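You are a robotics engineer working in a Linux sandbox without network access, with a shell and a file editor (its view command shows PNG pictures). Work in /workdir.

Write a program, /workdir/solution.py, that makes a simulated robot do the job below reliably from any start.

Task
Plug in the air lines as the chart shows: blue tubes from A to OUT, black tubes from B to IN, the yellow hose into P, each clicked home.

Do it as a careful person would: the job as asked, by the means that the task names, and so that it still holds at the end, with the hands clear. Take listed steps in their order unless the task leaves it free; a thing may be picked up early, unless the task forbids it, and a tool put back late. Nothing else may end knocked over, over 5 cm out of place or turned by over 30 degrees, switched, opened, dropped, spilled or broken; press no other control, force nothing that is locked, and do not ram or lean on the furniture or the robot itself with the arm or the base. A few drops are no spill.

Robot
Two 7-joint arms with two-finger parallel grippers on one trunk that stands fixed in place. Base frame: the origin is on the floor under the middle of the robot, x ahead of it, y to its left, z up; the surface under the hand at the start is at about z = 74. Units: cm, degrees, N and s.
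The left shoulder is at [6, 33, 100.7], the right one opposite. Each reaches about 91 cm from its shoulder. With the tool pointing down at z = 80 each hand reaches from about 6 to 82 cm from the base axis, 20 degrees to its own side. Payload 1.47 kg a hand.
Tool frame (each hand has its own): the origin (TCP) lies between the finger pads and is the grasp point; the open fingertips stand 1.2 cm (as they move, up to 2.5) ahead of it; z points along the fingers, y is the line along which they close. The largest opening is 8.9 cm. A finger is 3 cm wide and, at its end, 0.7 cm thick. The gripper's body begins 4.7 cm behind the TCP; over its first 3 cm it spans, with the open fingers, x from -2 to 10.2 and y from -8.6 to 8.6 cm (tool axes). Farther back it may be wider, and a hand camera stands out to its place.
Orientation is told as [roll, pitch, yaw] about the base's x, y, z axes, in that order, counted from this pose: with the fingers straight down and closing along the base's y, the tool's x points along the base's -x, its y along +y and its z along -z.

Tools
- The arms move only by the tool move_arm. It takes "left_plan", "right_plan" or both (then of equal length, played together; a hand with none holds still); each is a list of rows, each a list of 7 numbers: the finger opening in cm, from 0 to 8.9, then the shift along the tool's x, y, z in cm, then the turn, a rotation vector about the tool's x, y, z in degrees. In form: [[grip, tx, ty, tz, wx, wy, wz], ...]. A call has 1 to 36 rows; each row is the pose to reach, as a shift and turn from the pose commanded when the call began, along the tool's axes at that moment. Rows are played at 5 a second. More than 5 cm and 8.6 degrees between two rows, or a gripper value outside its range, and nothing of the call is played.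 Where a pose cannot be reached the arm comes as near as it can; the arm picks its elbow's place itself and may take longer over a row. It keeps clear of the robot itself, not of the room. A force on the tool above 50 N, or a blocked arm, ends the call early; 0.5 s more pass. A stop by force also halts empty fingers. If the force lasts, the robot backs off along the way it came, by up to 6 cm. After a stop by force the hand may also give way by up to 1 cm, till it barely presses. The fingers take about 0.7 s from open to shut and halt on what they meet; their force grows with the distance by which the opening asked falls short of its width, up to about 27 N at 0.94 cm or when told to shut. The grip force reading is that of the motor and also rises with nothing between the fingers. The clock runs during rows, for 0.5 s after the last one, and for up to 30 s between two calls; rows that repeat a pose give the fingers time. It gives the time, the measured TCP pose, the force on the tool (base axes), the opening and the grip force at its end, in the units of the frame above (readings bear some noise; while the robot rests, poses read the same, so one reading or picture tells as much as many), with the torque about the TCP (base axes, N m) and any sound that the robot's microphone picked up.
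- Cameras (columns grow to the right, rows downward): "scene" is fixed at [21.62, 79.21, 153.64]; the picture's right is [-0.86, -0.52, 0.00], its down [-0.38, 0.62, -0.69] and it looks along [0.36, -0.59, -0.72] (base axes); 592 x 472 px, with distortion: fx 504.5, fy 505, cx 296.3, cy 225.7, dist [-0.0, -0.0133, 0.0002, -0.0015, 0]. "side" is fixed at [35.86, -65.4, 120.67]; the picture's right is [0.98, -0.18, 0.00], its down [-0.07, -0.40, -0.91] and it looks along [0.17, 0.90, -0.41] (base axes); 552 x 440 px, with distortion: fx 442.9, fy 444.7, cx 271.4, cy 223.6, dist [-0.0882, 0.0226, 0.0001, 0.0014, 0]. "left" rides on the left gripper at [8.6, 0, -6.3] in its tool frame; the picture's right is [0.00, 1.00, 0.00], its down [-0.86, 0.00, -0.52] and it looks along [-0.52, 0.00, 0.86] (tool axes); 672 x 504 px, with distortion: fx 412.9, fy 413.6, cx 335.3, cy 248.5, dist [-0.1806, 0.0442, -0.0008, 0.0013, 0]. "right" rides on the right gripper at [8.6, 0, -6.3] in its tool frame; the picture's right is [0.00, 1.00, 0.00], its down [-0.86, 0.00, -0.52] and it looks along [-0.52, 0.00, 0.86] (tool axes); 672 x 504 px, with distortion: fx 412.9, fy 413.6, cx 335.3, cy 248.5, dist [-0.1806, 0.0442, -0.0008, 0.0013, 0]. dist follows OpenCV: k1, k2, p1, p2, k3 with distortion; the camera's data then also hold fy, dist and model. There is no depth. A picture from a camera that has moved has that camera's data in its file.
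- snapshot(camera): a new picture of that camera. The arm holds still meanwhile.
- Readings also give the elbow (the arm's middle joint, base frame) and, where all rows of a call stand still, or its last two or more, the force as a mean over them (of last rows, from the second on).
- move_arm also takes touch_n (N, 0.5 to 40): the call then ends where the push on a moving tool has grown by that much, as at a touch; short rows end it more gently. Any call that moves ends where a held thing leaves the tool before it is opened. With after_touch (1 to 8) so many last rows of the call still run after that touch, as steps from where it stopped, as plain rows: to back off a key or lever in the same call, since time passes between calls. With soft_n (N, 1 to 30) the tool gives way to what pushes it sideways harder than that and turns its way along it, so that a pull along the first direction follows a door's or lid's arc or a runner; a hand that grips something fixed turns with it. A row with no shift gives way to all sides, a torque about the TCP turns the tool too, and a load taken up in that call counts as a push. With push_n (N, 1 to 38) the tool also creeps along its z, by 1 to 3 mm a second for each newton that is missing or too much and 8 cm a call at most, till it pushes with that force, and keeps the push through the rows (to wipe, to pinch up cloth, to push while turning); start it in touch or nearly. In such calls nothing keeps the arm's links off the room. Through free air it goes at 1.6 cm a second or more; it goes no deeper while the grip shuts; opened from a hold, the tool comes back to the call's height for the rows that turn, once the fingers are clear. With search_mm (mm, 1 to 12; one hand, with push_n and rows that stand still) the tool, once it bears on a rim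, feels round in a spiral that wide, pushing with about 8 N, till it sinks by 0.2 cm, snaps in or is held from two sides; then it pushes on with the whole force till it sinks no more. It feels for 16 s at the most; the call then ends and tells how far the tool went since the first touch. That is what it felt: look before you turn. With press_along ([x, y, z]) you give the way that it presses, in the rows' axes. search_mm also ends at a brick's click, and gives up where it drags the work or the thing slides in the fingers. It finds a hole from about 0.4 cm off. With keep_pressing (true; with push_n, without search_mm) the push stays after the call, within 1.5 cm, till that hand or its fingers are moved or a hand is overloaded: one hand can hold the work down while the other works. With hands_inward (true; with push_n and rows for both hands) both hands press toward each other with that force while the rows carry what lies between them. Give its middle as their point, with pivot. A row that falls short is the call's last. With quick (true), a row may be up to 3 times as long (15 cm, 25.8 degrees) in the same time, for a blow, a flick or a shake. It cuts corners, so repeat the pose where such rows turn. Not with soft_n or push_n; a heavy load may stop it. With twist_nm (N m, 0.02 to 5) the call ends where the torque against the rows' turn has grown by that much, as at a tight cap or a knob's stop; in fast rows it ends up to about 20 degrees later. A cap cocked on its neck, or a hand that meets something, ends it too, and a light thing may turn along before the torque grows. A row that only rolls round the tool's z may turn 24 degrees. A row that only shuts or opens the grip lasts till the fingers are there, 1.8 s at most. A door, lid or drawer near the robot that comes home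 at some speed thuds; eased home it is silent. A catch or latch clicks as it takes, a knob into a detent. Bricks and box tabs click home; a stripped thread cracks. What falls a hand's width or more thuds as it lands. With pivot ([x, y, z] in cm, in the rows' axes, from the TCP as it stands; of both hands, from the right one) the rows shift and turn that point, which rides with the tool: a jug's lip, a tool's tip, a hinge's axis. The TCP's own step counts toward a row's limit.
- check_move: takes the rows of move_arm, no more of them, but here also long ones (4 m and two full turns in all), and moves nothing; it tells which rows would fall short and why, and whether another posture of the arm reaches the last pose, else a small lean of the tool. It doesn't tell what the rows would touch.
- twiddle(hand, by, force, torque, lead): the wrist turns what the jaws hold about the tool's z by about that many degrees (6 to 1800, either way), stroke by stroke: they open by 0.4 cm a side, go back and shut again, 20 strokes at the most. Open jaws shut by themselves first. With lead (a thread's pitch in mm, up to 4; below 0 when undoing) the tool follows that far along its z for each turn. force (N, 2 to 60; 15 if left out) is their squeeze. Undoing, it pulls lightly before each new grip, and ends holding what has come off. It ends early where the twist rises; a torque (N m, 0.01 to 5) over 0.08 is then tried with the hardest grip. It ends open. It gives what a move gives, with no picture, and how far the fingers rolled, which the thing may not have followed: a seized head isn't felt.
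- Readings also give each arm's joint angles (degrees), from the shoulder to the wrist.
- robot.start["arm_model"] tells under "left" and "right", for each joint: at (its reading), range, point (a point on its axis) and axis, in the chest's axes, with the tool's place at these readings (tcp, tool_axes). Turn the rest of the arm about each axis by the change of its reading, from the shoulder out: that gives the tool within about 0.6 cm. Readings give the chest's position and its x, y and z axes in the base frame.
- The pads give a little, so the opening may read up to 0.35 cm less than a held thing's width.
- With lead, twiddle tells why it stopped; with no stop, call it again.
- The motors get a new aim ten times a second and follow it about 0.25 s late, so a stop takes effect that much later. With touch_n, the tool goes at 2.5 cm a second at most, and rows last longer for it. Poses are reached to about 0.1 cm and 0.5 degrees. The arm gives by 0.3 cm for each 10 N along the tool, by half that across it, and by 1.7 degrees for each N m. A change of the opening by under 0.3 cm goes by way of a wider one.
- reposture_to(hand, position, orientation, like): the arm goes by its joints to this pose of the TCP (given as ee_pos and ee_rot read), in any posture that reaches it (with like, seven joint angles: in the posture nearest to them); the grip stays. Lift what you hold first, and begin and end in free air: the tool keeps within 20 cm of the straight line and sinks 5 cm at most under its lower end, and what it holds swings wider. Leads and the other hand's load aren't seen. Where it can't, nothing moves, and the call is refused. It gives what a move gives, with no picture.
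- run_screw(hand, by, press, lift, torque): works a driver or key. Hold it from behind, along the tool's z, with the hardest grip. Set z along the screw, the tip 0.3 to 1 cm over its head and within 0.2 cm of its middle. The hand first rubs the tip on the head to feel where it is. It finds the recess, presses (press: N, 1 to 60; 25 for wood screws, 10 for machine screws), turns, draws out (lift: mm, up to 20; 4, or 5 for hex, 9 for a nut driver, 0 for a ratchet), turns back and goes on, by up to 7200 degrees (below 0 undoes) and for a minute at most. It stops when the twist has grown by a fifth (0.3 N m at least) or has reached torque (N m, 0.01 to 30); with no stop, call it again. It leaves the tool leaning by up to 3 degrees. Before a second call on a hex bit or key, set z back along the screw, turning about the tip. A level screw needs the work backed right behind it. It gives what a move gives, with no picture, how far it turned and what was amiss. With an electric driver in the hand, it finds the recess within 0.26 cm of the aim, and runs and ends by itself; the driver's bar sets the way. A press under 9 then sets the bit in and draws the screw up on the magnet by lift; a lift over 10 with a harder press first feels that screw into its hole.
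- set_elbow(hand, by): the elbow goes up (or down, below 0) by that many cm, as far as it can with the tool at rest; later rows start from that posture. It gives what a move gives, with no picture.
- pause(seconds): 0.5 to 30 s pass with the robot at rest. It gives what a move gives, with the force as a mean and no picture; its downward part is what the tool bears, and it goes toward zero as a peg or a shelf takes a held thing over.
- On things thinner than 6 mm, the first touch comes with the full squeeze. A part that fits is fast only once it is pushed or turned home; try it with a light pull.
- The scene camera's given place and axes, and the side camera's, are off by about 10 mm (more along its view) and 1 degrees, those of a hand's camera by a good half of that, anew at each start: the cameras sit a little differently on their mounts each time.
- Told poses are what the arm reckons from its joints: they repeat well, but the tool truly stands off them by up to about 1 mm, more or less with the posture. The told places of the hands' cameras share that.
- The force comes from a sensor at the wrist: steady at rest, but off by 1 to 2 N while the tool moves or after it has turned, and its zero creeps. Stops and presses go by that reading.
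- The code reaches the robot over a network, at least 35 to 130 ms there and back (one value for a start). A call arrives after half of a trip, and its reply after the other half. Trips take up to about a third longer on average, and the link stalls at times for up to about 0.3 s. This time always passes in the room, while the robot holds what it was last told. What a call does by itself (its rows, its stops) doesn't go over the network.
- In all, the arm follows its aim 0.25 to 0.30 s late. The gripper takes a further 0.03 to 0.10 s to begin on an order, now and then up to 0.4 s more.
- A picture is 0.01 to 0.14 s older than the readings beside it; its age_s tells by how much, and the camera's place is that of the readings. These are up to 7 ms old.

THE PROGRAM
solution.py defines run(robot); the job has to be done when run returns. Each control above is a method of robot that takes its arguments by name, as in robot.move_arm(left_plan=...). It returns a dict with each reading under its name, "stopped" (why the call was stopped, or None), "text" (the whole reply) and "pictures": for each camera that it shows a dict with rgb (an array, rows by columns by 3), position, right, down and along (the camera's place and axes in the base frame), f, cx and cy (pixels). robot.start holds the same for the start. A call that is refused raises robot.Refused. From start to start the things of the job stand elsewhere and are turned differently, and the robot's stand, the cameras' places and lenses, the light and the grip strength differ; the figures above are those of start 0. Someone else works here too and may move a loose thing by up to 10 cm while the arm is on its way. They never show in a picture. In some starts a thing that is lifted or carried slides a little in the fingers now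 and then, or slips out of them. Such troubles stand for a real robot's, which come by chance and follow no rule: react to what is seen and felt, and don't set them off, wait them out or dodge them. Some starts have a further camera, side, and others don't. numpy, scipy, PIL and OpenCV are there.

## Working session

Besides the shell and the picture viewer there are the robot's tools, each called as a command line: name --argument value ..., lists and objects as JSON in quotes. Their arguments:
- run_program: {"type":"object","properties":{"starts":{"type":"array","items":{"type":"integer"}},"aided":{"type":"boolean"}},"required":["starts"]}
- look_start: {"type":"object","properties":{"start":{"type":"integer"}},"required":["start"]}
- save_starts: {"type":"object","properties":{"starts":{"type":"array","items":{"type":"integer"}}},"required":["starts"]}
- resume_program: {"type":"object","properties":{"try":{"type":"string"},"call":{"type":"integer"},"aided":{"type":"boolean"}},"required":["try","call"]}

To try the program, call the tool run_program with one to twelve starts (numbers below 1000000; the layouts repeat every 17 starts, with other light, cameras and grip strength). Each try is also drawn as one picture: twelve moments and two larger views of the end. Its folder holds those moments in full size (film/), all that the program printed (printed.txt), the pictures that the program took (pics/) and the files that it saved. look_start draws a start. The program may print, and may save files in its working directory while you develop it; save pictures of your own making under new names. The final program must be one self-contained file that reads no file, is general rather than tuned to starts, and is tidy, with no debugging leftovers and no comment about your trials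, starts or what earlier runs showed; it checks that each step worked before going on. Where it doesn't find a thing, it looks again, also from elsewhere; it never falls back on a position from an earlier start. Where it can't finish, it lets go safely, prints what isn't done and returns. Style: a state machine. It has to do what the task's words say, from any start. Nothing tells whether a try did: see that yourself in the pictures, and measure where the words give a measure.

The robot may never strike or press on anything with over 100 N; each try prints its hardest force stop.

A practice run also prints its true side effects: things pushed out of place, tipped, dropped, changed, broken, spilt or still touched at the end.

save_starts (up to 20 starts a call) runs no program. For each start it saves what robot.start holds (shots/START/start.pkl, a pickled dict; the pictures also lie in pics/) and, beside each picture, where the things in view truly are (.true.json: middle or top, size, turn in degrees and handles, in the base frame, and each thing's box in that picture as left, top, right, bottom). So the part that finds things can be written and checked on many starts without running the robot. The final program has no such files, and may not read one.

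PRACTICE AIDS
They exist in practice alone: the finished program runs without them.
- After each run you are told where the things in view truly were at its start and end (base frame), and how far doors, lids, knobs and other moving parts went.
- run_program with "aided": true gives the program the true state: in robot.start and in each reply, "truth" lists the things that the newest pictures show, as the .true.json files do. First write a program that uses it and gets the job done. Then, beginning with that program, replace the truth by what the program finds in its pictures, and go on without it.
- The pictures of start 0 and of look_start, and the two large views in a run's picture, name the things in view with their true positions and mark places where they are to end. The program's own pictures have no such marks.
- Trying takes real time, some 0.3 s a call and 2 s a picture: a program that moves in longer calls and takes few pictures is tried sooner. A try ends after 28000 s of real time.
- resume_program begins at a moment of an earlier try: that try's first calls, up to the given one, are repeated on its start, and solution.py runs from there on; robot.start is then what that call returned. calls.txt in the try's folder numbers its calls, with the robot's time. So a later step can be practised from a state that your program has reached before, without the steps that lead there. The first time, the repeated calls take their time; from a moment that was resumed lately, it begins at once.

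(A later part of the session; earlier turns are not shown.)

```bash
cd /workdir && ls && wc -l src/*.py solution.py && cat mk.sh && cat src/a_head.py
```

```text
__pycache__
cal1.py
cal2.py
cu.py
dev2.py
devlib.py
e1.py
e2.py
e3.py
e4.py
e5.py
ed.py
geo.py
ins.py
kin.py
land.py
lay.py
lg.py
mk.sh
mont.py
o1.py
pics
pr.py
runs
sh.py
shots
show.py
solution.py
src
start0
t_bench.py
t_crop.py
t_cu2.py
t_empty.py
t_empty2.py
t_feat.py
t_hand.py
t_plug.py
t_port.py
t_unw.py
view
x1.py
x2.py
   236 src/a_head.py
   155 src/b_plugs.py
   211 src/c_hand.py
   120 src/d_plan.py
    22 src/dev.py
    30 src/dev_run.py
   396 src/e_job.py
    14 src/t_ins.py
  1170 solution.py
  2354 total
#!/bin/bash
cd /workdir
if [ "$1" = final ]; then cat src/a_head.py src/b_plugs.py src/c_hand.py src/d_plan.py src/e_job.py > solution.py
else cat src/a_head.py src/b_plugs.py src/c_hand.py src/d_plan.py src/e_job.py src/dev.py src/dev_run.py "$@" > solution.py; fi
python3 -m py_compile solution.py
"""Plug in the air lines of a pneumatic bench as its chart shows.

Lengths are in cm, angles in degrees and forces in N.  Most work is done in the bench frame:
its origin is on the table under the mouth of port P, x points into the ports and z up.
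"""
import itertools
from collections import namedtuple
from contextlib import suppress
from dataclasses import dataclass, replace
from enum import Enum, auto

import cv2
import numpy as np
from scipy import ndimage
from scipy.optimize import least_squares
from scipy.spatial import cKDTree
from scipy.spatial.transform import Rotation

# The equipment, in the bench frame.
NOMINAL_TABLE_Z = 74.0
PORT_HEIGHT = 5.8
PORT_Y = {"pusher OUT": 33.0, "pusher IN": 21.0, "1B": 9.8, "1A": 5.0, "P": 0.0,
          "2B": -5.0, "2A": -9.8, "lifter OUT": -21.0, "lifter IN": -33.0}
PORT_MOUTHS = np.array([[0.0, y, PORT_HEIGHT] for y in PORT_Y.values()])
AIR_OUTLET = np.array([1.8, -42.5])
TABLE_FRONT, TABLE_SIDE = -36.0, 64.0
TUBE_LENGTH = 40.0
SEATED_NECK = -3.3          # x of the neck of a plug that is home
# Boxes that reach back from a front face: (front x, right y, left y, bottom z, top z).
BLOCKS = [(0.9, -47.0, 37.0, 0.0, 0.5), (2.2, -12.3, 12.3, 0.0, 9.6), (3.2, -9.5, 9.5, 9.6, 13.0),
          (2.2, 19.2, 34.8, 0.0, 9.6), (2.2, -34.8, -19.2, 0.0, 9.6), (2.2, -46.0, -39.0, 0.0, 14.0),
          (11.0, -25.0, 25.0, 0.0, 36.0)]

# The lines of the chart, in the order of the task.
Line = namedtuple("Line", "colour ports")
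LINES = [Line("blue", ("2A", "lifter OUT")), Line("blue", ("1A", "pusher OUT")),
         Line("black", ("2B", "lifter IN")), Line("black", ("1B", "pusher IN")), Line("yellow", ("P",))]
COLOURS = ("blue", "black", "yellow")
PLUG_RADIUS = {"blue": 0.75, "black": 0.75, "yellow": 0.87}
AXIS_HEIGHT = 0.75          # of a plug that lies on the table
BODY_GRIP, TUBE_GRIP = 1.05, -2.4           # where to hold, ahead of a plug's neck

# The robot.
SHOULDER = np.array([6.0, 33.0, 100.7])     # the left one, in the base frame
PARKING = np.array([30.0, 62.0, 103.0])     # for the left hand, out of the way ...
RESTING = np.array([35.0, 30.0, 105.0])     # ... and in free air over the table
UPPER_ARM, FOREARM, WRIST_OFFSET, WRIST_LENGTH = 29.8, 35.1, 7.6, 24.7
TOOL_DOWN = np.diag([-1.0, 1.0, -1.0])
CAMERA_MOUNT = np.array([8.6, 0.0, -6.3])
ARM_STIFFNESS = 22.0        # N per cm, across the fingers
WIDE_OPEN, HALF_OPEN, NARROW_OPEN = 8.9, 5.0, 2.8
FINGERTIP = 2.5             # ahead of the TCP, with the fingers nearly shut
GRIP_POINT = FINGERTIP - AXIS_HEIGHT        # where the axis of a plug taken off the table lies
TRAVEL_HEIGHT, HOVER_HEIGHT = 17.0, 12.5
PORT_APPROACH = -4.0        # x of the grip point, with the stem just short of the port ...
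PORT_HOME = -2.0            # ... and with the plug home
HANG_HEIGHT = 49.0          # of the grip point, with a tube hanging clear of the table
HANG_OFFSET = 11.0          # how far behind the grip point the tube's free end then hangs
LANDING_SKID = 2.0          # how far it skids toward the robot as it is set down
SWING_ROWS = 6              # the period of a hanging tube, in rows


def heading(yaw):
    return np.array([np.cos(np.radians(yaw)), np.sin(np.radians(yaw))])


def wrap(angle):
    return (angle + 180.0) % 360.0 - 180.0


def ramp(values, low, high):
    return np.clip((values - low) / (high - low), 0.0, 1.0)


class Frame:
    """An upright frame, given by its origin and yaw in the base frame."""

    def __init__(self, origin=(0.0, 0.0, 0.0), yaw=0.0):
        self.origin = np.array(origin, float)
        self.yaw = yaw
        self.axes = Rotation.from_euler("z", yaw, degrees=True).as_matrix()

    def to_base(self, points):
        return np.asarray(points) @ self.axes.T + self.origin

    def from_base(self, points):
        return (np.asarray(points) - self.origin) @ self.axes


class View:
    """A picture whose camera pose is corrected for its mounting error and put in a frame."""

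    def __init__(self, picture, error=np.zeros(6), frame=Frame()):
        axes = np.array([picture["right"], picture["down"], picture["along"]], float).T
        self.rgb = picture["rgb"]
        self.centre = frame.from_base(picture["position"] + axes @ error[:3])
        self.axes = frame.axes.T @ axes @ Rotation.from_rotvec(error[3:]).as_matrix()
        self.focal = np.array([picture["f"], picture.get("fy", picture["f"])])
        self.middle = np.array([picture["cx"], picture["cy"]])
        self.dist = np.array(picture.get("dist", np.zeros(5)), float)

    def project(self, points):
        """Pixels of the points; those far outside the field of view get a large negative one."""
        local = (np.asarray(points) - self.centre) @ self.axes
        depth = np.maximum(local[..., 2], 1e-3)
        x, y = local[..., 0] / depth, local[..., 1] / depth
        r2 = x * x + y * y
        k1, k2, p1, p2, k3 = self.dist
        radial = 1 + r2 * (k1 + r2 * (k2 + r2 * k3))
        bent = np.stack([x * radial + 2 * p1 * x * y + p2 * (r2 + 2 * x * x),
                         y * radial + 2 * p2 * x * y + p1 * (r2 + 2 * y * y)], -1)
        return np.where((r2 < 2.0)[..., None], bent * self.focal + self.middle, -1000.0)

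    def back_project(self, pixels, height):
        """Where the pixels' rays meet the level plane at that height."""
        matrix = np.array([[self.focal[0], 0, self.middle[0]], [0, self.focal[1], self.middle[1]], [0, 0, 1]])
        flat = cv2.undistortPoints(np.array(pixels, float).reshape(-1, 1, 2), matrix, self.dist)[:, 0]
        rays = np.c_[flat, np.ones(len(flat))] @ self.axes.T
        return self.centre + rays * ((height - self.centre[2]) / rays[:, 2:])

    def sample(self, points):
        """Colours at a 2-D array of points, and whether each is in the picture."""
        pixels = self.project(points).astype(np.float32)
        rows, columns = self.rgb.shape[:2]
        inside = ((pixels >= 1) & (pixels <= [columns - 2, rows - 2])).all(-1)
        return cv2.remap(self.rgb, pixels, None, cv2.INTER_LINEAR).astype(np.float32), inside


# ---------------------------------------------------------------------------------------------
# Finding the ports

def port_holes(rgb):
    """Pixel centres of the dark holes inside blue rings."""
    image = rgb.astype(np.float32)
    smooth = cv2.GaussianBlur(image, (0, 0), 0.7) + 4
    blueness = np.log(smooth[..., 2] / smooth[..., 0])
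    cast = np.median(blueness)
    blue = blueness - cast > 0.62
    excess = image[..., 2] - image[..., 0] * np.exp(cast)
    discs, _ = ndimage.label(ndimage.binary_fill_holes(blue))
    centres = []
    for index, (rows, columns) in enumerate(ndimage.find_objects(discs), 1):
        if min(rows.start, columns.start) < 1 or rows.stop >= rgb.shape[0] or columns.stop >= rgb.shape[1]:
            continue
        disc = discs[rows, columns] == index
        hole = disc & ~blue[rows, columns]
        if hole.sum() < 4 or not 0.03 < hole.sum() / disc.sum() < 0.5 or disc.mean() < 0.5:
            continue
        hole = ndimage.binary_dilation(hole, np.ones((3, 3)), iterations=2 if hole.sum() > 60 else 1)
        patch = excess[rows, columns]
        ring = patch[disc & ~hole]
        if len(ring):
            weight = np.clip(1 - patch / (0.75 * np.median(ring)), 0, 0.66) * hole
            if weight.any():
                row, column = ndimage.center_of_mass(weight)
                centres.append((columns.start + column, rows.start + row))
    return np.array(centres).reshape(-1, 2)


def empty_ports(view):
    """The ports whose holes show in a calibrated view."""
    holes = port_holes(view.rgb)
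    reaches = 0.5 * view.focal[0] / np.linalg.norm(PORT_MOUTHS - view.centre, axis=1)
    return {port for port, pixel, reach in zip(PORT_Y, view.project(PORT_MOUTHS), reaches)
            if (np.linalg.norm(holes - pixel, axis=1) < reach).any()}


def guess_bench(pictures):
    """Match the row of ports to the rings in uncalibrated pictures; None if it is unclear."""
    height = NOMINAL_TABLE_Z + PORT_HEIGHT
    rings = [View(picture).back_project(holes, height)[:, :2]
             for picture in pictures for holes in [port_holes(picture["rgb"])] if len(holes)]
    if not rings:
        return None
    rings = np.concatenate(rings)
    guesses = []
    for ring, port_y, yaw in itertools.product(rings, PORT_Y.values(), range(-30, 31, 2)):
        along = heading(yaw + 90)
        origin = ring - port_y * along
        ports = origin + PORT_MOUTHS[:, 1:2] * along
        misses = np.linalg.norm(ports[:, None] - rings, axis=2).min(1)
        guesses.append((np.exp(-(misses / 2.2) ** 2).sum(), origin, yaw))
    score, origin, yaw = max(guesses, key=lambda guess: guess[0])
    rival = max((s for s, o, _ in guesses if np.linalg.norm(o - origin) > 4.0), default=0.0)
    if score < 4.5 or score - rival < 0.8:
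        return None
    return Frame((*origin, NOMINAL_TABLE_Z), yaw)


def match_holes(view, holes):
    """Pairs (port index, pixel) under the common shift that explains the most holes."""
    expected = view.project(PORT_MOUTHS)
    offsets = holes[:, None] - expected
    reach = 1.3 * view.focal[0] / np.linalg.norm(PORT_MOUTHS - view.centre, axis=1)
    best = []
    for hole, port in zip(*np.nonzero(np.linalg.norm(offsets, axis=2) < 2.5 * reach)):
        close = np.linalg.norm(offsets - offsets[hole, port], axis=2) < reach
        merit = close.sum() - np.linalg.norm(offsets[hole, port]) / reach[port] / 3
        best.append((merit, [(p, holes[h]) for h, p in zip(*np.nonzero(close))]))
    return max(best, key=lambda option: option[0])[1] if best else []


def adjust_bundle(shots, bench, errors):
    """Fit the bench's pose and both hand cameras' mounting errors to the port holes.

    shots are (side, picture) pairs.  Returns the bench, the errors and, for each side, in how
    many pictures at least three holes agree with the fit.
    """
    sides = list(errors)
    seen = []
    for side, picture in shots:
        pairs = match_holes(View(picture, errors[side], bench), port_holes(picture["rgb"]))
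        if len(pairs) >= 2:
            seen.append((sides.index(side), picture, [p for p, _ in pairs], np.array([h for _, h in pairs])))
    mount_spread = np.repeat([0.6, 0.012], 3)
    pose_spread = np.repeat([0.04, 0.001], 3)

    def misses(x):
        ports = Frame(x[:3], x[3]).to_base(PORT_MOUTHS)
        mounts, wobbles = x[4:16].reshape(2, 6), x[16:].reshape(-1, 6)
        return [View(picture, mounts[hand] * mount_spread + wobble * pose_spread).project(ports[which]) - pixels
                for (hand, picture, which, pixels), wobble in zip(seen, wobbles)]

    def residuals(x):
        return np.concatenate([miss.ravel() / 0.2 for miss in misses(x)] + [x[4:]])

    x = np.concatenate([bench.origin, [bench.yaw], *(errors[side] / mount_spread for side in sides),
                        np.zeros(6 * len(seen))])
    for loss in ("soft_l1", "cauchy"):
        x = least_squares(residuals, x, loss=loss, f_scale=2.0, max_nfev=60).x
    good = {side: 0 for side in sides}
    for (hand, *_), miss in zip(seen, misses(x)):
        good[sides[hand]] += (np.linalg.norm(miss, axis=1) < 1.0).sum() >= 3
    return Frame(x[:3], x[3]), dict(zip(sides, x[4:16].reshape(2, 6) * mount_spread)), good
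```

```bash
cd /workdir && cat src/e_job.py
```

```text
# ---------------------------------------------------------------------------------------------
# The job

class State(Enum):
    FIND_BENCH = auto()
    CALIBRATE = auto()
    INSPECT = auto()
    SURVEY = auto()
    CHOOSE = auto()
    PICK = auto()
    PUT_DOWN = auto()
    LAY_OUT = auto()
    CARRY = auto()
    INSERT = auto()
    RECOVER = auto()
    FINISH = auto()
    DONE = auto()


class Job:
    """The state machine: each state is a method that returns the next state."""

    MAX_STEPS = 260
    MAX_SETBACKS = 20

    def __init__(self, robot):
        self.robot = robot
        self.left, self.right = Hand(robot, "left"), Hand(robot, "right")
        self.hands = (self.left, self.right)
        self.hand = self.left       # the one at work; the other is parked
        self.calibrated = False
        self.filled = set()         # ports whose plugs have clicked home
        self.table = None           # the newest Survey
        self.looks = 0              # surveys in a row that showed nothing to take
        self.grip = None            # how the plug in hand is held
        self.grip_depth = 0.0       # how far its axis lies ahead of the grip point
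        self.spot = None            # where it is to be laid down, unless it goes to a port
        self.free_ends = {}         # for each half-plugged line, where its other end should lie
        self.bystanders = []        # plugs that lay on the table while the last tube was in the air
        self.tried = []             # grips that failed or only shifted a plug
        self.setbacks = 0

    def run(self):
        state, steps = State.FIND_BENCH, 0
        while state is not State.DONE:
            steps += 1
            if state is State.SURVEY and steps > self.MAX_STEPS:
                state = State.FINISH
            try:
                state = getattr(self, state.name.lower())()
            except (Setback, self.robot.Refused) as trouble:
                print(f"{state.name.lower()}: {trouble}")
                self.setbacks += 1
                state = State.RECOVER if self.setbacks <= self.MAX_SETBACKS + 3 else State.DONE
        missing = [port for port in PORT_Y if port not in self.filled]
        print(f"Not plugged in: {', '.join(missing)}." if missing else "All air lines are plugged in.")

    def use(self, hand):
        if hand is not self.hand:
            self.hand.park()
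        self.hand = hand
        return hand

    def set_bench(self, bench):
        for hand in self.hands:
            hand.frame = bench

    @property
    def line(self):
        return next((line for line in LINES if not self.filled.issuperset(line.ports)), None)

    @property
    def port(self):
        return next(port for port in self.line.ports if port not in self.filled)

    @property
    def anchor(self):
        """The port that already holds the other end of the line in work, if one does."""
        return next((port for port in self.line.ports if port in self.filled), None)

    @property
    def loose(self):
        """Whether the line in work is a tube that is not plugged in at either end."""
        return len(self.line.ports) == 2 and self.anchor is None

    def tethered(self, plug):
        return self.anchor is not None and plug.colour == self.line.colour

    # --- Finding the bench

    def find_bench(self):
        """Find the row of ports in the first pictures, or else search the table for it."""
        pictures = [self.robot.start["pictures"][hand.side] for hand in self.hands]
        bench = None if self.setbacks else guess_bench(pictures)
        self.set_bench(Frame((0.0, 0.0, NOMINAL_TABLE_Z)))
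        self.right.park()
        for x in np.roll([40.0, 30.0, 47.0], self.setbacks):
            pictures = []
            for y in (25.0, 5.0, 40.0, -10.0):
                if bench is None:
                    self.use(self.left).travel(self.left.leaning((x, y), 28.0, 0.0, tilts=[15]))
                    pictures.append(self.left.picture())
                    bench = guess_bench(pictures)
        if bench is None:
            print("The ports were not found.")
            return State.FINISH
        self.set_bench(bench)
        return State.CALIBRATE

    def calibrate(self):
        """Picture the ports from several sides, to fix the bench and the cameras' mounting."""
        shots = []
        for hand, middle in ((self.right, 16.0), (self.left, 10.0)):
            for aside, *aim in ((2, 29, 0, 8, 0), (-1, 27, -8, 32, 0), (4, 27, 35, 20, 0), (-6, 24, 10, 15, -18)):
                self.use(hand).face_ports(middle + aside, *aim)
                shots.append((hand.side, hand.picture()))
        bench, errors = self.left.frame, {hand.side: hand.camera_error for hand in self.hands}
        for _ in range(2):
            bench, errors, good = adjust_bundle(shots, bench, errors)
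        if min(good.values()) < 3:
            raise Setback("the pictures of the ports do not agree")
        self.set_bench(bench)
        for hand in self.hands:
            hand.camera_error = errors[hand.side]
        self.calibrated = True
        return State.SURVEY

    # --- Looking and choosing

    def inspect(self):
        """Look at the ports, in case a plug has come out again."""
        for hand in sorted(self.hands, key=lambda hand: hand is not self.hand):
            self.use(hand).face_ports(17.0, 27.0, 8.0, 32.0)
            self.strike_off(empty_ports(hand.view()))
        return State.SURVEY if self.line else State.FINISH

    def strike_off(self, ports):
        """Put these ports back on the list of those to be filled."""
        for line in LINES:
            for port in self.filled & ports & set(line.ports):
                print(f"The plug has come out of port {port}.")
                self.filled.remove(port)
                self.free_ends[line] = np.array([-14.0, PORT_Y[port]])
                self.looks = 1

    def look_from(self, hand, eye, height, yaw):
        self.use(hand).opening = WIDE_OPEN
        hand.travel(hand.leaning(eye + CAMERA_MOUNT[0] * heading(yaw), height, yaw))
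        return hand.map_table((-15.0, eye[1] + 15.0 * heading(yaw)[1]), (22.0, 33.0))

    def survey(self):
        """Look where a tube's free end was laid and at the whole table, each time from more sides."""
        if self.line is None:
            return State.INSPECT
        maps, views = [], []
        if self.anchor:
            hand = self.right if PORT_Y[self.port] < 0 else self.left
            yaw = hand.sign * 90.0
            maps.append(self.look_from(hand, self.free_ends[self.line] - 11.0 * heading(yaw), 24.0, yaw))
        if self.looks or not self.anchor or self.port == "pusher OUT":
            views += [(-34.0, -22.0, 35.0, 0.0), (-34.0, 6.0, 35.0, 0.0), (-17.0, 27.0, 31.0, 90.0)]
        if self.looks:
            views += [(-17.0, 40.0, 24.0, 90.0), (-2.0, 20.0, 28.0, 180.0), (-17.0, -20.0, 28.0, 90.0)]
        nudge = np.array([-2.0, -5.0]) * max(self.looks - 1, 0)
        maps += [self.look_from(self.left, nudge + (x, y), height, yaw) for x, y, height, yaw in views]
        for table in maps:
            self.strike_off(empty_ports(table.view))
        self.table = Survey(maps, self.filled)
        return State.CHOOSE

    def choose(self):
        """Choose the next plug and the grip on it, or one that has to be shifted first."""
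        self.spot = None
        if self.tidy_up():
            return State.PICK
        plugs = self.free_plug() if self.anchor else self.table.of_colour(self.line.colour)
        hands = [hand for hand in ([self.left] if self.loose else self.hands) if port_pose(hand, self.port) is not None]
        grips = [Grip(hand, plug) for hand in hands for plug in plugs]
        grips = [grip for grip in grips if grip.possible(self.filled) and grip.room(self.table) > 0.55]
        if grips:
            self.grip = min(grips, key=lambda grip: (
                self.repeats(grip) + abs(grip.pose()[3]) / 100 - grip.plug.score + 2.0 * grip.strain()
                + abs(port_pose(grip.hand, self.port)[5]) / 20 + under_loop(grip.plug, self.filled)))
            return State.PICK
        if self.plan_shift(plugs, lambda plug: np.r_[min(plug.neck[0], -11.0), plug.neck[1], plug.yaw], hands):
            return State.PICK
        self.looks += 1
        if self.looks <= 3:
            return State.SURVEY
        print(f"No {self.line.colour} plug can be taken for port {self.port}.")
        return State.FINISH

    def free_plug(self):
        """The other plug of the half-plugged line, as a list of one or none."""
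        def astray(plug):
            return np.linalg.norm(plug.at(3.0) - self.free_ends[self.line])

        plugs = [plug for plug in self.table.of_colour(self.line.colour)
                 if self.slack(plug) > -3.0 and not any(plug.near(other, 1.5, 15) for other in self.bystanders)]
        return [plug for plug in sorted(plugs, key=astray)[:1] if self.looks or astray(plug) < 11.0]

    def slack(self, plug):
        """How much tube is to spare if this is the free plug of a half-plugged line."""
        if not self.tethered(plug):
            return np.inf
        return TUBE_LENGTH - np.linalg.norm(plug.neck - [SEATED_NECK, PORT_Y[self.anchor]])

    def tidy_up(self):
        """Plan to move a plug that is needed later from where the next loops will lie."""
        yellow = [plug for plug in self.table.of_colour("yellow") if plug.neck[0] > -20.0]
        if self.loose and "2B" not in self.filled:
            if any(self.plan_shift(yellow, lambda _: np.array([-27.0, -29.0, yaw]), self.hands) for yaw in (55, 35)):
                return True
        black = [plug for plug in self.table.of_colour("black")
                 if 20 < plug.yaw < 160 and plug.neck[0] > -21.0 and plug.neck[1] < 37.0]
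        if self.line.colour == "blue" and (self.loose or self.port == "pusher OUT"):
            return self.plan_shift(black, lambda _: np.array([-12.0, 46.0, 90.0]), [self.left])
        return False

    def repeats(self, grip):
        return sum(grip.ahead == other.ahead and grip.plug.near(other.plug, 4.0, 60) for other in self.tried)

    def plan_shift(self, plugs, wish, takers):
        """Plan to lay one of the plugs where one of the takers can get a true grip on it."""
        def cost(grip):
            return (4.0 * max(0.7 - grip.room(self.table), 0) + abs(grip.roll) / 12 + grip.turn / 400
                    + 1.2 * (grip.ahead != BODY_GRIP) + 1.5 * self.repeats(grip) + 0.3 * (grip.hand is not self.hand)
                    + grip.strain() + 2.0 * under_loop(grip.plug, self.filled))

        grips = [Grip(hand, plug, ahead, turn, roll) for hand in self.hands for plug in plugs for turn in (0, 180)
                 for ahead, roll in [(TUBE_GRIP, 0)] + [(BODY_GRIP, roll) for roll in (0, 8, -8, 16, -16, 24, -24)]]
        for grip in sorted(grips, key=cost):
            if self.repeats(grip) >= 3 or not grip.possible(self.filled):
                continue
            spot = free_spot(self.table, grip.plug, wish(grip.plug), lambda spot: (
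                self.slack(spot) > 5.0 and not spot.near(grip.plug, 4.0, 180) and grip.possible(self.filled, spot)
                and abs(grip.pose(spot)[3] - grip.pose()[3]) < 180
                and any(Grip(hand, spot).possible(self.filled) for hand in takers)))
            if spot is not None:
                self.grip, self.spot = grip, spot
                return True
        return False

    # --- Handling a plug

    def pick(self):
        """Look again from close by, come down till a fingertip meets the table, and grip."""
        hand = self.use(self.grip.hand)
        self.tried.append(self.grip)
        hand.opening = NARROW_OPEN
        hand.travel(backed_off(self.grip.pose(), HOVER_HEIGHT))
        plug = self.grip.plug
        if not hand.map_table(plug.at(1.0), (9.0, 9.0)).shows(plug):
            raise Setback(f"the {plug.colour} plug does not show where it was seen")
        self.looks = 0
        pose = self.grip.pose()
        hand.move(backed_off(pose, 2.5), step=2.5)
        hand.move(backed_off(pose, 1.0), step=0.75)
        hand.shift(1.6 * tool_axes(pose)[:, 2], step=0.25, touch_n=3.0)
        hand.grip(0.0)
        width = hand.reading("gripper_width")
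        self.grip_depth = hand.pose[2] - PLUG_RADIUS[plug.colour]
        if width < 0.3:
            raise Setback(f"the fingers closed without the {plug.colour} plug")
        hand.carrying = True
        if self.spot is not None:
            return State.PUT_DOWN
        if self.grip_depth > 0.3 or abs(width + 0.1 - 2 * PLUG_RADIUS[plug.colour]) > 0.25:
            raise Setback(f"the grip on the {plug.colour} plug is not true")
        return State.LAY_OUT if self.loose else State.CARRY

    def put_down(self):
        hand, goal = self.hand, self.grip.pose(self.spot)
        hand.move(backed_off(hand.pose, 3.0), backed_off(goal, 3.0), backed_off(goal, 1.0), step=2.0)
        self.let_go()
        return State.SURVEY

    def let_go(self):
        """Lower the held plug till it touches, open the fingers and draw them back."""
        hand = self.hand
        hand.shift([0, 0, 0.2 - hand.pose[2]], step=0.3, touch_n=3.0)
        hand.grip(HALF_OPEN)
        if self.tethered(self.grip.plug):
            self.free_ends[self.line] = hand.pose[:2]
        hand.move(backed_off(hand.pose, HOVER_HEIGHT), step=2.5)

    def lay_out(self):
        """Lift the tube till it hangs free, set its far end down in the open, and lay it to the port."""
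        hand = self.hand
        start, goal = hand.pose, port_pose(hand, self.port)
        landing = self.free_ends[self.line] = landing_place(self.table, hand, self.line)
        self.bystanders = self.table.plugs
        # Under a finished loop the tube is drawn out lengthways; otherwise it is peeled off the table.
        top = np.clip(start[:2] + (12.0 if self.filled else -26.0) * heading(start[3]), (-22.0, -12.0), (-14.0, 56.0))
        shares = (0.0, 0.8, 1.0, 1.0) if self.filled else (0.0, 0.15, 0.55, 1.0)
        hand.move(*(hand.leaning(start[:2] + share * (top - start[:2]), height, start[3])
                    for share, height in zip(shares, (3.0, 15.0, 32.0, HANG_HEIGHT))), step=3.0, gently=True)
        above = hanging_pose(hand, landing, self.port)
        hand.move(above, step=3.0, gently=True)
        hand.move(*(hand.leaning(above[:2] + share * (goal[:2] - above[:2]), height, above[3] * (1 - share))
                    for share, height in ((0.0, 40.0), (0.35, 29.0), (0.75, 17.0))),
                  raised(goal, 10.0) - [1.5, 0, 0, 0, 0, 0], step=2.2, gently=True)
        return State.INSERT

    def carry(self):
        hand = self.hand
        start, goal = hand.pose, port_pose(hand, self.port)
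        hand.move(raised(start, 5.0), raised((start + goal) / 2, 12.0) - [3.0, 0, 0, 0, 0, 0],
                  raised(goal, 10.0) - [1.5, 0, 0, 0, 0, 0], step=2.5, gently=True)
        return State.INSERT

    def insert(self):
        """Feel the stem into the port, push it home, and let go once it has clicked and holds."""
        hand = self.hand
        goal = backed_off(port_pose(hand, self.port), self.grip_depth)
        for search_mm in (5, 8):
            hand.move(goal - [0.5, 0, 0, 0, 0, 0], step=1.5)
            hand.move(goal, goal, goal)
            unloaded, hand.clicked = hand.force[0], False
            hand.push(hold=2, search_mm=search_mm)
            if not hand.clicked and hand.pose[0] > PORT_APPROACH + 1.2:
                # A plug that sits askew in the fingers jams; with its stem in the port it is levered straight.
                hand.shift((goal - hand.pose)[:3] * [0, 1.5, 1.5], step=0.2)
                hand.push(hold=10)
            if self.holds(unloaded):
                break
        else:
            raise Setback(f"the plug did not click into port {self.port}")
        self.filled.add(self.port)
        self.tried = []
        hand.grip(NARROW_OPEN + 0.1)
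        hand.move(backed_off(hand.pose, 3.0) - [0.3, 0, 0, 0, 0, 0],
                  backed_off(hand.pose, 11.0) - [5.0, 0, 0, 0, 0, 0], step=2.5)
        return State.SURVEY

    def holds(self, unloaded):
        """Pull till the plug resists or is out.  Without a click it must resist more than a jam can."""
        hand = self.hand
        for _ in range(10):
            hand.shift([-0.35, 0, 0], hold=2)
            pull = hand.force[0] - unloaded
            if pull > (5.0 if hand.clicked else 25.0):
                hand.shift([pull / ARM_STIFFNESS, 0, 0], step=0.35)
                return True
            if hand.pose[0] < PORT_APPROACH:
                break
        return False

    # --- Ending a step that failed, and ending the job

    def recover(self):
        """Lay down what is held, get clear of the table and start afresh with a thorough look."""
        hand = self.hand
        for step in (self.lay_aside, self.bring_down, self.let_go):
            if hand.carrying:
                with suppress(Setback):
                    step()
        hand.grip(max(hand.opening, NARROW_OPEN))
        with suppress(Setback):
            hand.move(backed_off(hand.pose, np.clip(TRAVEL_HEIGHT - hand.pose[2], 0.0, 8.0)))
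        with suppress(Setback):
            place = hand.frame.from_base(RESTING * [1, hand.sign, 1])
            hand.travel(pose_at(place, place[2], hand.sign * 45.0))
        if self.setbacks > self.MAX_SETBACKS:
            return State.FINISH
        if not self.calibrated:
            return State.FIND_BENCH
        self.looks = max(self.looks, 1)
        return State.INSPECT if self.filled else State.SURVEY

    def lay_aside(self):
        """Lay a hanging tube out along the table again."""
        hand, pose = self.hand, self.hand.pose
        if pose[2] > TRAVEL_HEIGHT:
            path = ((15.0, HANG_HEIGHT), (15.0, 40.0), (26.0, 29.0), (38.0, 17.0), (46.0, 6.0))
            hand.move(hand.leaning(pose[:2], HANG_HEIGHT, pose[3]),
                      *(hand.leaning((-23.0, y), height, 90.0) for y, height in path), step=2.2, gently=True)

    def bring_down(self):
        """Take the held plug to a free spot just over the table."""
        hand, pose = self.hand, self.hand.pose
        wish = np.array([np.clip(pose[0], -24.0, -15.0), pose[1], pose[3]])
        spot = free_spot(self.table, self.grip.plug, wish,
                         lambda spot: self.slack(spot) > 5.0 and Grip(hand, spot).possible(self.filled))
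        goal = hand.leaning(wish[:2] if spot is None else spot.at(BODY_GRIP), 2.0, pose[3])
        hand.move(np.r_[min(pose[0], -7.0), pose[1], max(pose[2], 4.0), pose[3:]], raised(goal, 4.0), goal, step=2.0)

    def finish(self):
        for hand in self.hands:
            hand.park()
        return State.DONE


def run(robot):
    Job(robot).run()
```

```bash
cd /workdir && cat src/b_plugs.py src/c_hand.py
```

```text
# ---------------------------------------------------------------------------------------------
# Finding the plugs

@dataclass(frozen=True, eq=False)
class Plug:
    """A loose plug: where its collar meets its metal body, and the way its stem points."""
    colour: str
    neck: np.ndarray
    yaw: float
    score: float

    def at(self, ahead):
        return self.neck + ahead * heading(self.yaw)

    def near(self, other, distance, turn):
        return (self.colour == other.colour and np.linalg.norm(self.neck - other.neck) < distance
                and abs(wrap(self.yaw - other.yaw)) < turn)


class TableMap:
    """One hand-camera picture, redrawn as seen from straight above the table."""

    CELL = 0.1

    def __init__(self, view, visible, middle, half_size):
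        self.view = view
        self.corner = np.asarray(middle) - half_size
        cells = np.stack(np.meshgrid(*(np.arange(0, 2 * half, self.CELL) for half in half_size), indexing="ij"), -1)
        x, y = np.moveaxis(cells + self.corner, -1, 0)
        points = np.stack([x, y, np.full_like(x, AXIS_HEIGHT)], -1)
        colours, inside = view.sample(points)
        bare = (x > TABLE_FRONT) & (np.abs(y) < TABLE_SIDE) & ((x < 0.6) | (y > 39.0) & (x < 15.0))
        self.valid = inside & bare & visible(points)
        logs = np.log(colours + 6)
        logs -= self.background(logs)
        red, green, blue = np.moveaxis(logs, -1, 0)
        self.light = cv2.GaussianBlur(logs.mean(-1), (0, 0), 0.6)
        bluish = ramp(blue - red, 0.2, 0.7)
        yellowish = ramp(red - blue, 0.3, 1.0)
        dark = ramp(-np.maximum(blue, green), 0.25, 0.6) * (1 - bluish) * (1 - yellowish)
        self.layers = {colour: cv2.morphologyEx(layer, cv2.MORPH_CLOSE, np.ones((3, 3))) * self.valid
                       for colour, layer in zip(COLOURS, (bluish, dark, yellowish))}
        self.tubes = np.minimum(sum(self.layers.values()), 1)

    def background(self, logs):
        """The bare table's shading: a wide median, with unseen parts filled from their nearest."""
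        coarse, known = logs[::4, ::4], ndimage.binary_erosion(self.valid[::4, ::4])
        if not known.any():
            return logs
        nearest = ndimage.distance_transform_edt(~known, return_distances=False, return_indices=True)
        filled = np.where(known[..., None], coarse, self.spread(coarse, known)[tuple(nearest)])
        median = cv2.medianBlur(np.clip(filled * 45, 0, 255).astype(np.uint8), 15).astype(np.float32) / 45
        return cv2.resize(cv2.GaussianBlur(median, (0, 0), 1.5), logs.shape[1::-1])

    @staticmethod
    def spread(image, known):
        weight = known.astype(np.float32)
        return cv2.GaussianBlur(image * weight[..., None], (0, 0), 5) / (cv2.GaussianBlur(weight, (0, 0), 5) + 1e-6)[..., None]

    def read(self, layer, necks, yaws, ahead, aside):
        """A layer's values on a grid (ahead x aside) laid over each of the given plug poses."""
        cos, sin = heading(np.asarray(yaws))[:, :, None, None]
        u, v = np.meshgrid(ahead, aside, indexing="ij")
        origin = (np.asarray(necks) - self.corner)[:, :, None, None]
        cells = np.array([origin[:, 0] + u * cos - v * sin, origin[:, 1] + u * sin + v * cos]) / self.CELL
        return ndimage.map_coordinates(layer, cells, order=1, output=np.float32)

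    def collar_score(self, layer, necks, yaws):
        """High where a tube widens to a collar and the colour then ends."""
        tube = self.read(layer, necks, yaws, [-1.5, -1.1, -0.7], [-0.15, 0.0, 0.15]).max(2).min(1)
        collar = self.read(layer, necks, yaws, [-0.2], [-0.42, 0.0, 0.42])[:, 0]
        body = self.read(self.tubes, necks, yaws, [0.35, 0.8, 1.3, 1.9, 2.5], [-0.45, 0.0, 0.45])
        clear = (1 - body[:, :2].max(2).mean(1)) * (1 - body.mean(2).max(1))
        return tube * (collar.mean(1) + collar.min(1)) / 2 * clear

    def body_score(self, necks, yaws):
        """High where straight edges run along both sides of the body and a bright stem follows."""
        strips = self.read(self.light, necks, yaws, np.linspace(0.5, 2.5, 7), np.linspace(-1.2, 1.2, 17))
        slopes = np.diff(strips, axis=2)
        edges = np.maximum(np.abs(slopes.mean(1)) - 0.5 * slopes.std(1), 0)
        sides = np.sqrt(edges[:, :8].sum(1) * edges[:, 8:].sum(1))
        stem = self.read(self.light, necks, yaws, [3.4, 3.7, 4.0], [-0.65, -0.2, 0.0, 0.2, 0.65])
        ridge = (stem[..., 1:4].max(2) - stem[..., ::4].max(2)).mean(1)
        return np.sqrt(sides / (sides + 0.4)) * (0.4 + 0.8 * np.maximum(ridge, 0) / (np.abs(ridge) + 0.08))

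    def plugs(self):
        found = []
        for colour, layer in self.layers.items():
            rim = ndimage.binary_dilation(layer > 0.6, iterations=2) & (layer < 0.8)
            necks = np.argwhere(rim[::2, ::2]) * 2 * self.CELL + self.corner
            if not len(necks):
                continue
            yaws = np.arange(0, 360, 15)
            scores = np.array([self.collar_score(layer, necks, np.full(len(necks), yaw)) for yaw in yaws])
            best = scores.max(0)
            while best.max() > 0.2:
                index = best.argmax()
                found.append(self.refine(colour, necks[index], yaws[scores[:, index].argmax()]))
                best[np.linalg.norm(necks - necks[index], axis=1) < 1.0] = 0
        return [plug for plug in found if plug.score > 0.2 and self.sees(plug)]

    def refine(self, colour, neck, yaw):
        for shift, turn in ((0.1, 6.0), (0.05, 1.5)):
            grid = np.array(list(itertools.product(range(-2, 3), range(-2, 3), range(-4, 5))))
            necks, yaws = neck + grid[:, :2] * shift, yaw + grid[:, 2] * turn
            scores = self.collar_score(self.layers[colour], necks, yaws) * self.body_score(necks, yaws)
            neck, yaw = necks[scores.argmax()], yaws[scores.argmax()]
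        slant = (neck - self.view.centre[:2]) @ heading(yaw) / self.view.centre[2]
        return Plug(colour, neck - 0.65 * slant * heading(yaw), wrap(yaw), float(scores.max()))

    def covered(self):
        """Points of the table that tubes cover; thin shadows are left out."""
        solid = ndimage.binary_opening(self.tubes > 0.6, np.ones((4, 4)))
        return np.argwhere(solid[::2, ::2]) * 2 * self.CELL + self.corner

    def shows(self, plug):
        """Whether the plug's colour still runs up to its neck and ends there."""
        ahead = [-1.0, -0.4, 0.8, 1.3, 1.8, 2.3, 2.8]
        colour = self.read(self.layers[plug.colour], [plug.neck], [plug.yaw], ahead, [-0.25, 0.0, 0.25])[0].max(1)
        return colour[:2].min() > 0.5 and colour[2:].mean() < 0.65

    def sees(self, plug):
        seen = self.read(self.valid.astype(np.float32), [plug.neck], [plug.yaw], [-1.0, 0.3, 1.5, 2.5], [-0.4, 0.4])
        return seen.min() > 0.5


class Survey:
    """What lies on the table, merged from the maps of several pictures."""

    def __init__(self, maps, filled_ports):
        found = []
        for table in maps:
            seated = [table.view.project([SEATED_NECK, PORT_Y[port], PORT_HEIGHT]) for port in filled_ports]
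            for plug in table.plugs():
                pixel = table.view.project([*plug.neck, AXIS_HEIGHT])
                if abs(plug.yaw) > 45 or all(np.linalg.norm(pixel - other) > 25 for other in seated):
                    found.append(plug)
        bodies = []
        for plug in sorted(found, key=lambda plug: -plug.score):
            if not any(plug.near(other, 2.0, 180) for other in bodies):
                bodies.append(plug)
        self.plugs = [plug for plug in bodies if plug.score > 0.3]
        points = [table.covered() for table in maps] + [[AIR_OUTLET]]
        points += [[plug.at(ahead) + aside * heading(plug.yaw + 90)
                    for ahead in np.arange(0, 4.5, 0.4) for aside in (-0.6, 0.6)] for plug in self.plugs]
        self.clutter = cKDTree(np.concatenate(points))

    def of_colour(self, colour):
        return [plug for plug in self.plugs if plug.colour == colour]

    def room(self, points):
        """The least distance from these points to anything that lies on the table."""
        return self.clutter.query(points)[0].min()


# ---------------------------------------------------------------------------------------------
# Moving a hand

class Setback(Exception):
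    """A step did not work; the job looks afresh and goes on."""


def pose_at(place, height, yaw, tilt=0.0, roll=0.0):
    """A hand's pose: its grip point, its yaw, and how far its fingers lean ahead and to the left."""
    return np.array([place[0], place[1], height, yaw, tilt, roll], float)


def tool_axes(pose):
    return Rotation.from_euler("ZXY", [pose[3], pose[5], -pose[4]], degrees=True).as_matrix() @ TOOL_DOWN


def tool_centre(pose):
    return pose[:3] - GRIP_POINT * tool_axes(pose)[:, 2]


def between(start, end, share):
    """A pose on the way from one to another; the lean changes evenly in the bench's axes."""
    pose = start + share * (end - start)
    lean = sum(weight * complex(*known[4:]) * np.exp(1j * np.radians(known[3] - pose[3]))
               for weight, known in ((1 - share, start), (share, end)))
    return np.r_[pose[:4], lean.real, lean.imag]


def raised(pose, height):
    return np.r_[pose[:2], max(pose[2], height), pose[3:]]


class Hand:
    """One arm with its gripper and camera, commanded in the bench frame."""

    def __init__(self, robot, side):
        self.robot, self.side = robot, side
        self.sign = 1 if side == "left" else -1
        self.reply = robot.start
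        self.frame = Frame()
        self.camera_error = np.zeros(6)
        self.opening = WIDE_OPEN
        self.carrying = False
        self.clicked = False        # set by the sound of a latch

    def reading(self, name):
        return self.reply[f"{self.side}_{name}"]

    @property
    def pose(self):
        axes = self.frame.axes.T @ Rotation.from_euler("xyz", self.reading("ee_rot"), degrees=True).as_matrix()
        yaw, roll, pitch = Rotation.from_matrix(axes).as_euler("ZXY", degrees=True)
        grip = self.frame.from_base(self.reading("ee_pos")) - GRIP_POINT * axes[:, 2]
        roughly = self.bearing(grip) + self.sign * (self.reading("joint angles")[6] + 180.0)
        return np.r_[grip, roughly + wrap(yaw - roughly), -pitch, roll]

    @property
    def force(self):
        return np.array(self.reply.get(f"{self.side}_mean force", self.reading("force"))) @ self.frame.axes

    @property
    def shoulder(self):
        return self.frame.from_base(SHOULDER * [1, self.sign, 1])

    def bearing(self, place):
        x, y = place[:2] - self.shoulder[:2]
        return np.degrees(np.arctan2(y, x))

    def unwrapped(self, place, yaw):
        """The yaw as the wrist reaches it; it turns only one way from the arm's own direction."""
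        middle = self.bearing(place) + self.sign * 150.0
        return middle + wrap(yaw - middle)

    def strain(self, pose):
        """How far the arm must stretch, or its elbow swing out for the wrist: 0 is easy, 1 its limit."""
        axes = tool_axes(pose)
        span = (tool_centre(pose) - WRIST_LENGTH * axes[:, 2] - self.shoulder) @ axes
        spare = UPPER_ARM + FOREARM - np.hypot(span[2], np.hypot(span[0], span[1]) - WRIST_OFFSET)
        far, length = np.linalg.norm(span), FOREARM + WRIST_OFFSET
        swing = np.arccos(np.clip((length ** 2 + far ** 2 - UPPER_ARM ** 2) / (2 * length * far), -1, 0.99))
        up = axes[2] - span * (span @ axes[2]) / far ** 2
        forearm = np.cos(swing) * span / far - np.sin(swing) * up / np.linalg.norm(up)
        roughly = self.sign * (pose[3] - self.bearing(pose))
        natural, most = (roughly + wrap(-self.sign * np.degrees(np.arctan2(way[1], -way[0])) - roughly)
                         for way in (forearm, span))
        most = max(most + np.degrees(swing), natural + 1.0)
        return max((6.0 - spare) / 4.5, (13.0 - natural) / (most - natural), (natural - 315.0) / 20.0, 0.0)

    def leaning(self, place, height, yaw, tilts=range(-40, 41, 5)):
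        """That pose, leaning by as little as brings it within easy reach."""
        leans = sorted(itertools.product(tilts, range(-40, 41, 5)), key=lambda lean: np.hypot(*lean))
        poses = [pose_at(place, height, yaw, *lean) for lean in leans if np.hypot(*lean) <= 40]
        easy = next((pose for pose in poses if self.strain(pose) < 0.55), None)
        return min(poses, key=self.strain) if easy is None else easy

    def play(self, rows, **options):
        """Play rows; returns why they were stopped, if they were."""
        plan = [[float(value) for value in (self.opening, *row)] for row in rows]
        self.reply = self.robot.move_arm(**{f"{self.side}_plan": plan}, **options)
        sounds = str(self.reply.get("heard", ""))
        self.clicked |= "snap" in sounds
        if self.carrying and self.reading("gripper_width") < 0.25:
            self.carrying = False
            raise Setback(f"the {self.side} hand lost its hold")
        if "pop" in sounds:
            raise Setback("a plug was heard to come out")
        return self.reply["stopped"]

    def move(self, *targets, step=4.0, gently=False, may_unwind=True):
        """Go through the poses.  Gentle moves are shaped so that a hanging tube does not swing."""
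        poses, last = [], self.pose
        for target in targets:
            change = target - last
            count = int(np.ceil(max(np.linalg.norm(change[:3]) / step, np.linalg.norm(change[3:]) / 7.0, 1)))
            poses += [between(last, target, (i + 1) / count) for i in range(count)]
            last = target
        while poses:
            start = self.pose
            count = min(len(poses), 30)
            while np.abs(poses[count - 1][3:] - start[3:]).sum() > 170:
                count -= 1
            part, poses = np.array(poses[:count]), poses[count:]
            if gently:
                padded = np.vstack([[start] * (SWING_ROWS - 1), part, [part[-1]] * (SWING_ROWS - 1)])
                part = np.array([padded[i:i + SWING_ROWS].mean(0) for i in range(count + SWING_ROWS - 1)])
            axes, centre = tool_axes(start), tool_centre(start)
            stopped = self.play([[*(tool_centre(pose) - centre) @ axes,
                                  *Rotation.from_matrix(axes.T @ tool_axes(pose)).as_rotvec(degrees=True)]
                                 for pose in part])
            if stopped:
                raise Setback(f"the {self.side} arm was stopped: {stopped}")
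            misses = part - self.pose
            if np.linalg.norm(misses[-1, :3]) > 1.5 or np.linalg.norm(misses[-1, 3:]) > 6.0:
                if not (may_unwind and self.unwind()):
                    raise Setback(f"the {self.side} arm fell short")
                rest = part[np.linalg.norm(misses, axis=1).argmin():]
                return self.move(*rest, *poses, step=step, gently=gently, may_unwind=False)

    def shift(self, vector, step=1.0, hold=0, **options):
        """Shift the tool by a vector in the bench's axes; returns why it stopped, if it did."""
        count = int(np.clip(np.ceil(np.linalg.norm(vector) / step), 1, 30))
        local = np.asarray(vector, float) @ tool_axes(self.pose)
        return self.play([[*(local * min((i + 1) / count, 1)), 0, 0, 0] for i in range(count + hold)], **options)

    def push(self, **options):
        """Press toward the ports with the force that a plug needs."""
        self.shift([0, 0, 0], push_n=22.0, press_along=tool_axes(self.pose)[0].tolist(), **options)

    def grip(self, opening):
        self.opening, self.carrying = opening, False
        self.shift([0, 0, 0], hold=2)

    def travel(self, target):
        """Go to a pose with empty fingers, passing above everything on the bench."""
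        self.move(raised(self.pose, TRAVEL_HEIGHT), raised(target, TRAVEL_HEIGHT), target)
        self.unwind()

    def park(self):
        place = self.frame.from_base(PARKING * [1, self.sign, 1])
        if np.linalg.norm(self.pose[:3] - place) > 3.0:
            self.travel(pose_at(place, place[2], self.sign * 70.0 - self.frame.yaw))

    def unwind(self):
        """Give a twisted arm its natural posture again if there is room; returns whether it did."""
        pose = self.pose
        front, right, left, _, top = np.array(BLOCKS).T
        gaps = np.maximum([front - pose[0], np.maximum(right - pose[1], pose[1] - left), pose[2] - top], 0.0)
        if abs(self.reading("joint angles")[2]) < 30.0 or min(pose[2], *np.linalg.norm(gaps, axis=0)) < 22.0:
            return False
        bearing = self.bearing(pose)
        like = np.array([-self.sign * (bearing + self.frame.yaw), 0.0, 0.0, 110.0, 0.0, 80.0,
                         np.clip(self.sign * (pose[3] - bearing) - 180.0, -170.0, 170.0)])
        try:
            self.reply = self.robot.reposture_to(hand=self.side, position=self.reading("ee_pos"),
                                                 orientation=self.reading("ee_rot"), like=like.tolist())
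        except self.robot.Refused:
            return False
        return True

    def picture(self):
        return self.robot.snapshot(camera=self.side)["pictures"][self.side]

    def view(self):
        return View(self.picture(), self.camera_error, self.frame)

    def face_ports(self, y, distance, yaw, tilt, roll=0.0):
        """Aim the camera at that point of the row of ports; y, yaw and roll count toward the hand's own side."""
        pose = pose_at((0, 0), 0, self.sign * yaw, tilt, self.sign * roll)
        sight = [0, 0, GRIP_POINT] - CAMERA_MOUNT - distance * np.array([-0.43, 0.0, 0.9])
        pose[:3] = [0.0, self.sign * y, PORT_HEIGHT] + tool_axes(pose) @ sight
        self.opening = WIDE_OPEN
        self.travel(pose)

    def map_table(self, middle, half_size):
        view = self.view()
        axes, half_gap = tool_axes(self.pose), self.reading("gripper_width") / 2
        eye = (view.centre - tool_centre(self.pose)) @ axes

        def visible(points):
            rays = points - view.centre
            seen = np.linalg.norm(rays[..., :2], axis=-1) < -1.25 * rays[..., 2]
            rays = rays @ axes
            for face in (1.7, 0.0, -1.7):
                hit = eye + rays * ((face - eye[0]) / np.minimum(rays[..., :1], -1e-6))
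                aside, behind = np.abs(hit[..., 1]) - half_gap, FINGERTIP + 0.3 - hit[..., 2]
                seen &= (behind < 0) | (aside < -0.4) | (aside > 1.4 + 0.6 * behind)
            return seen

        return TableMap(view, visible, middle, np.array(half_size, float))
```

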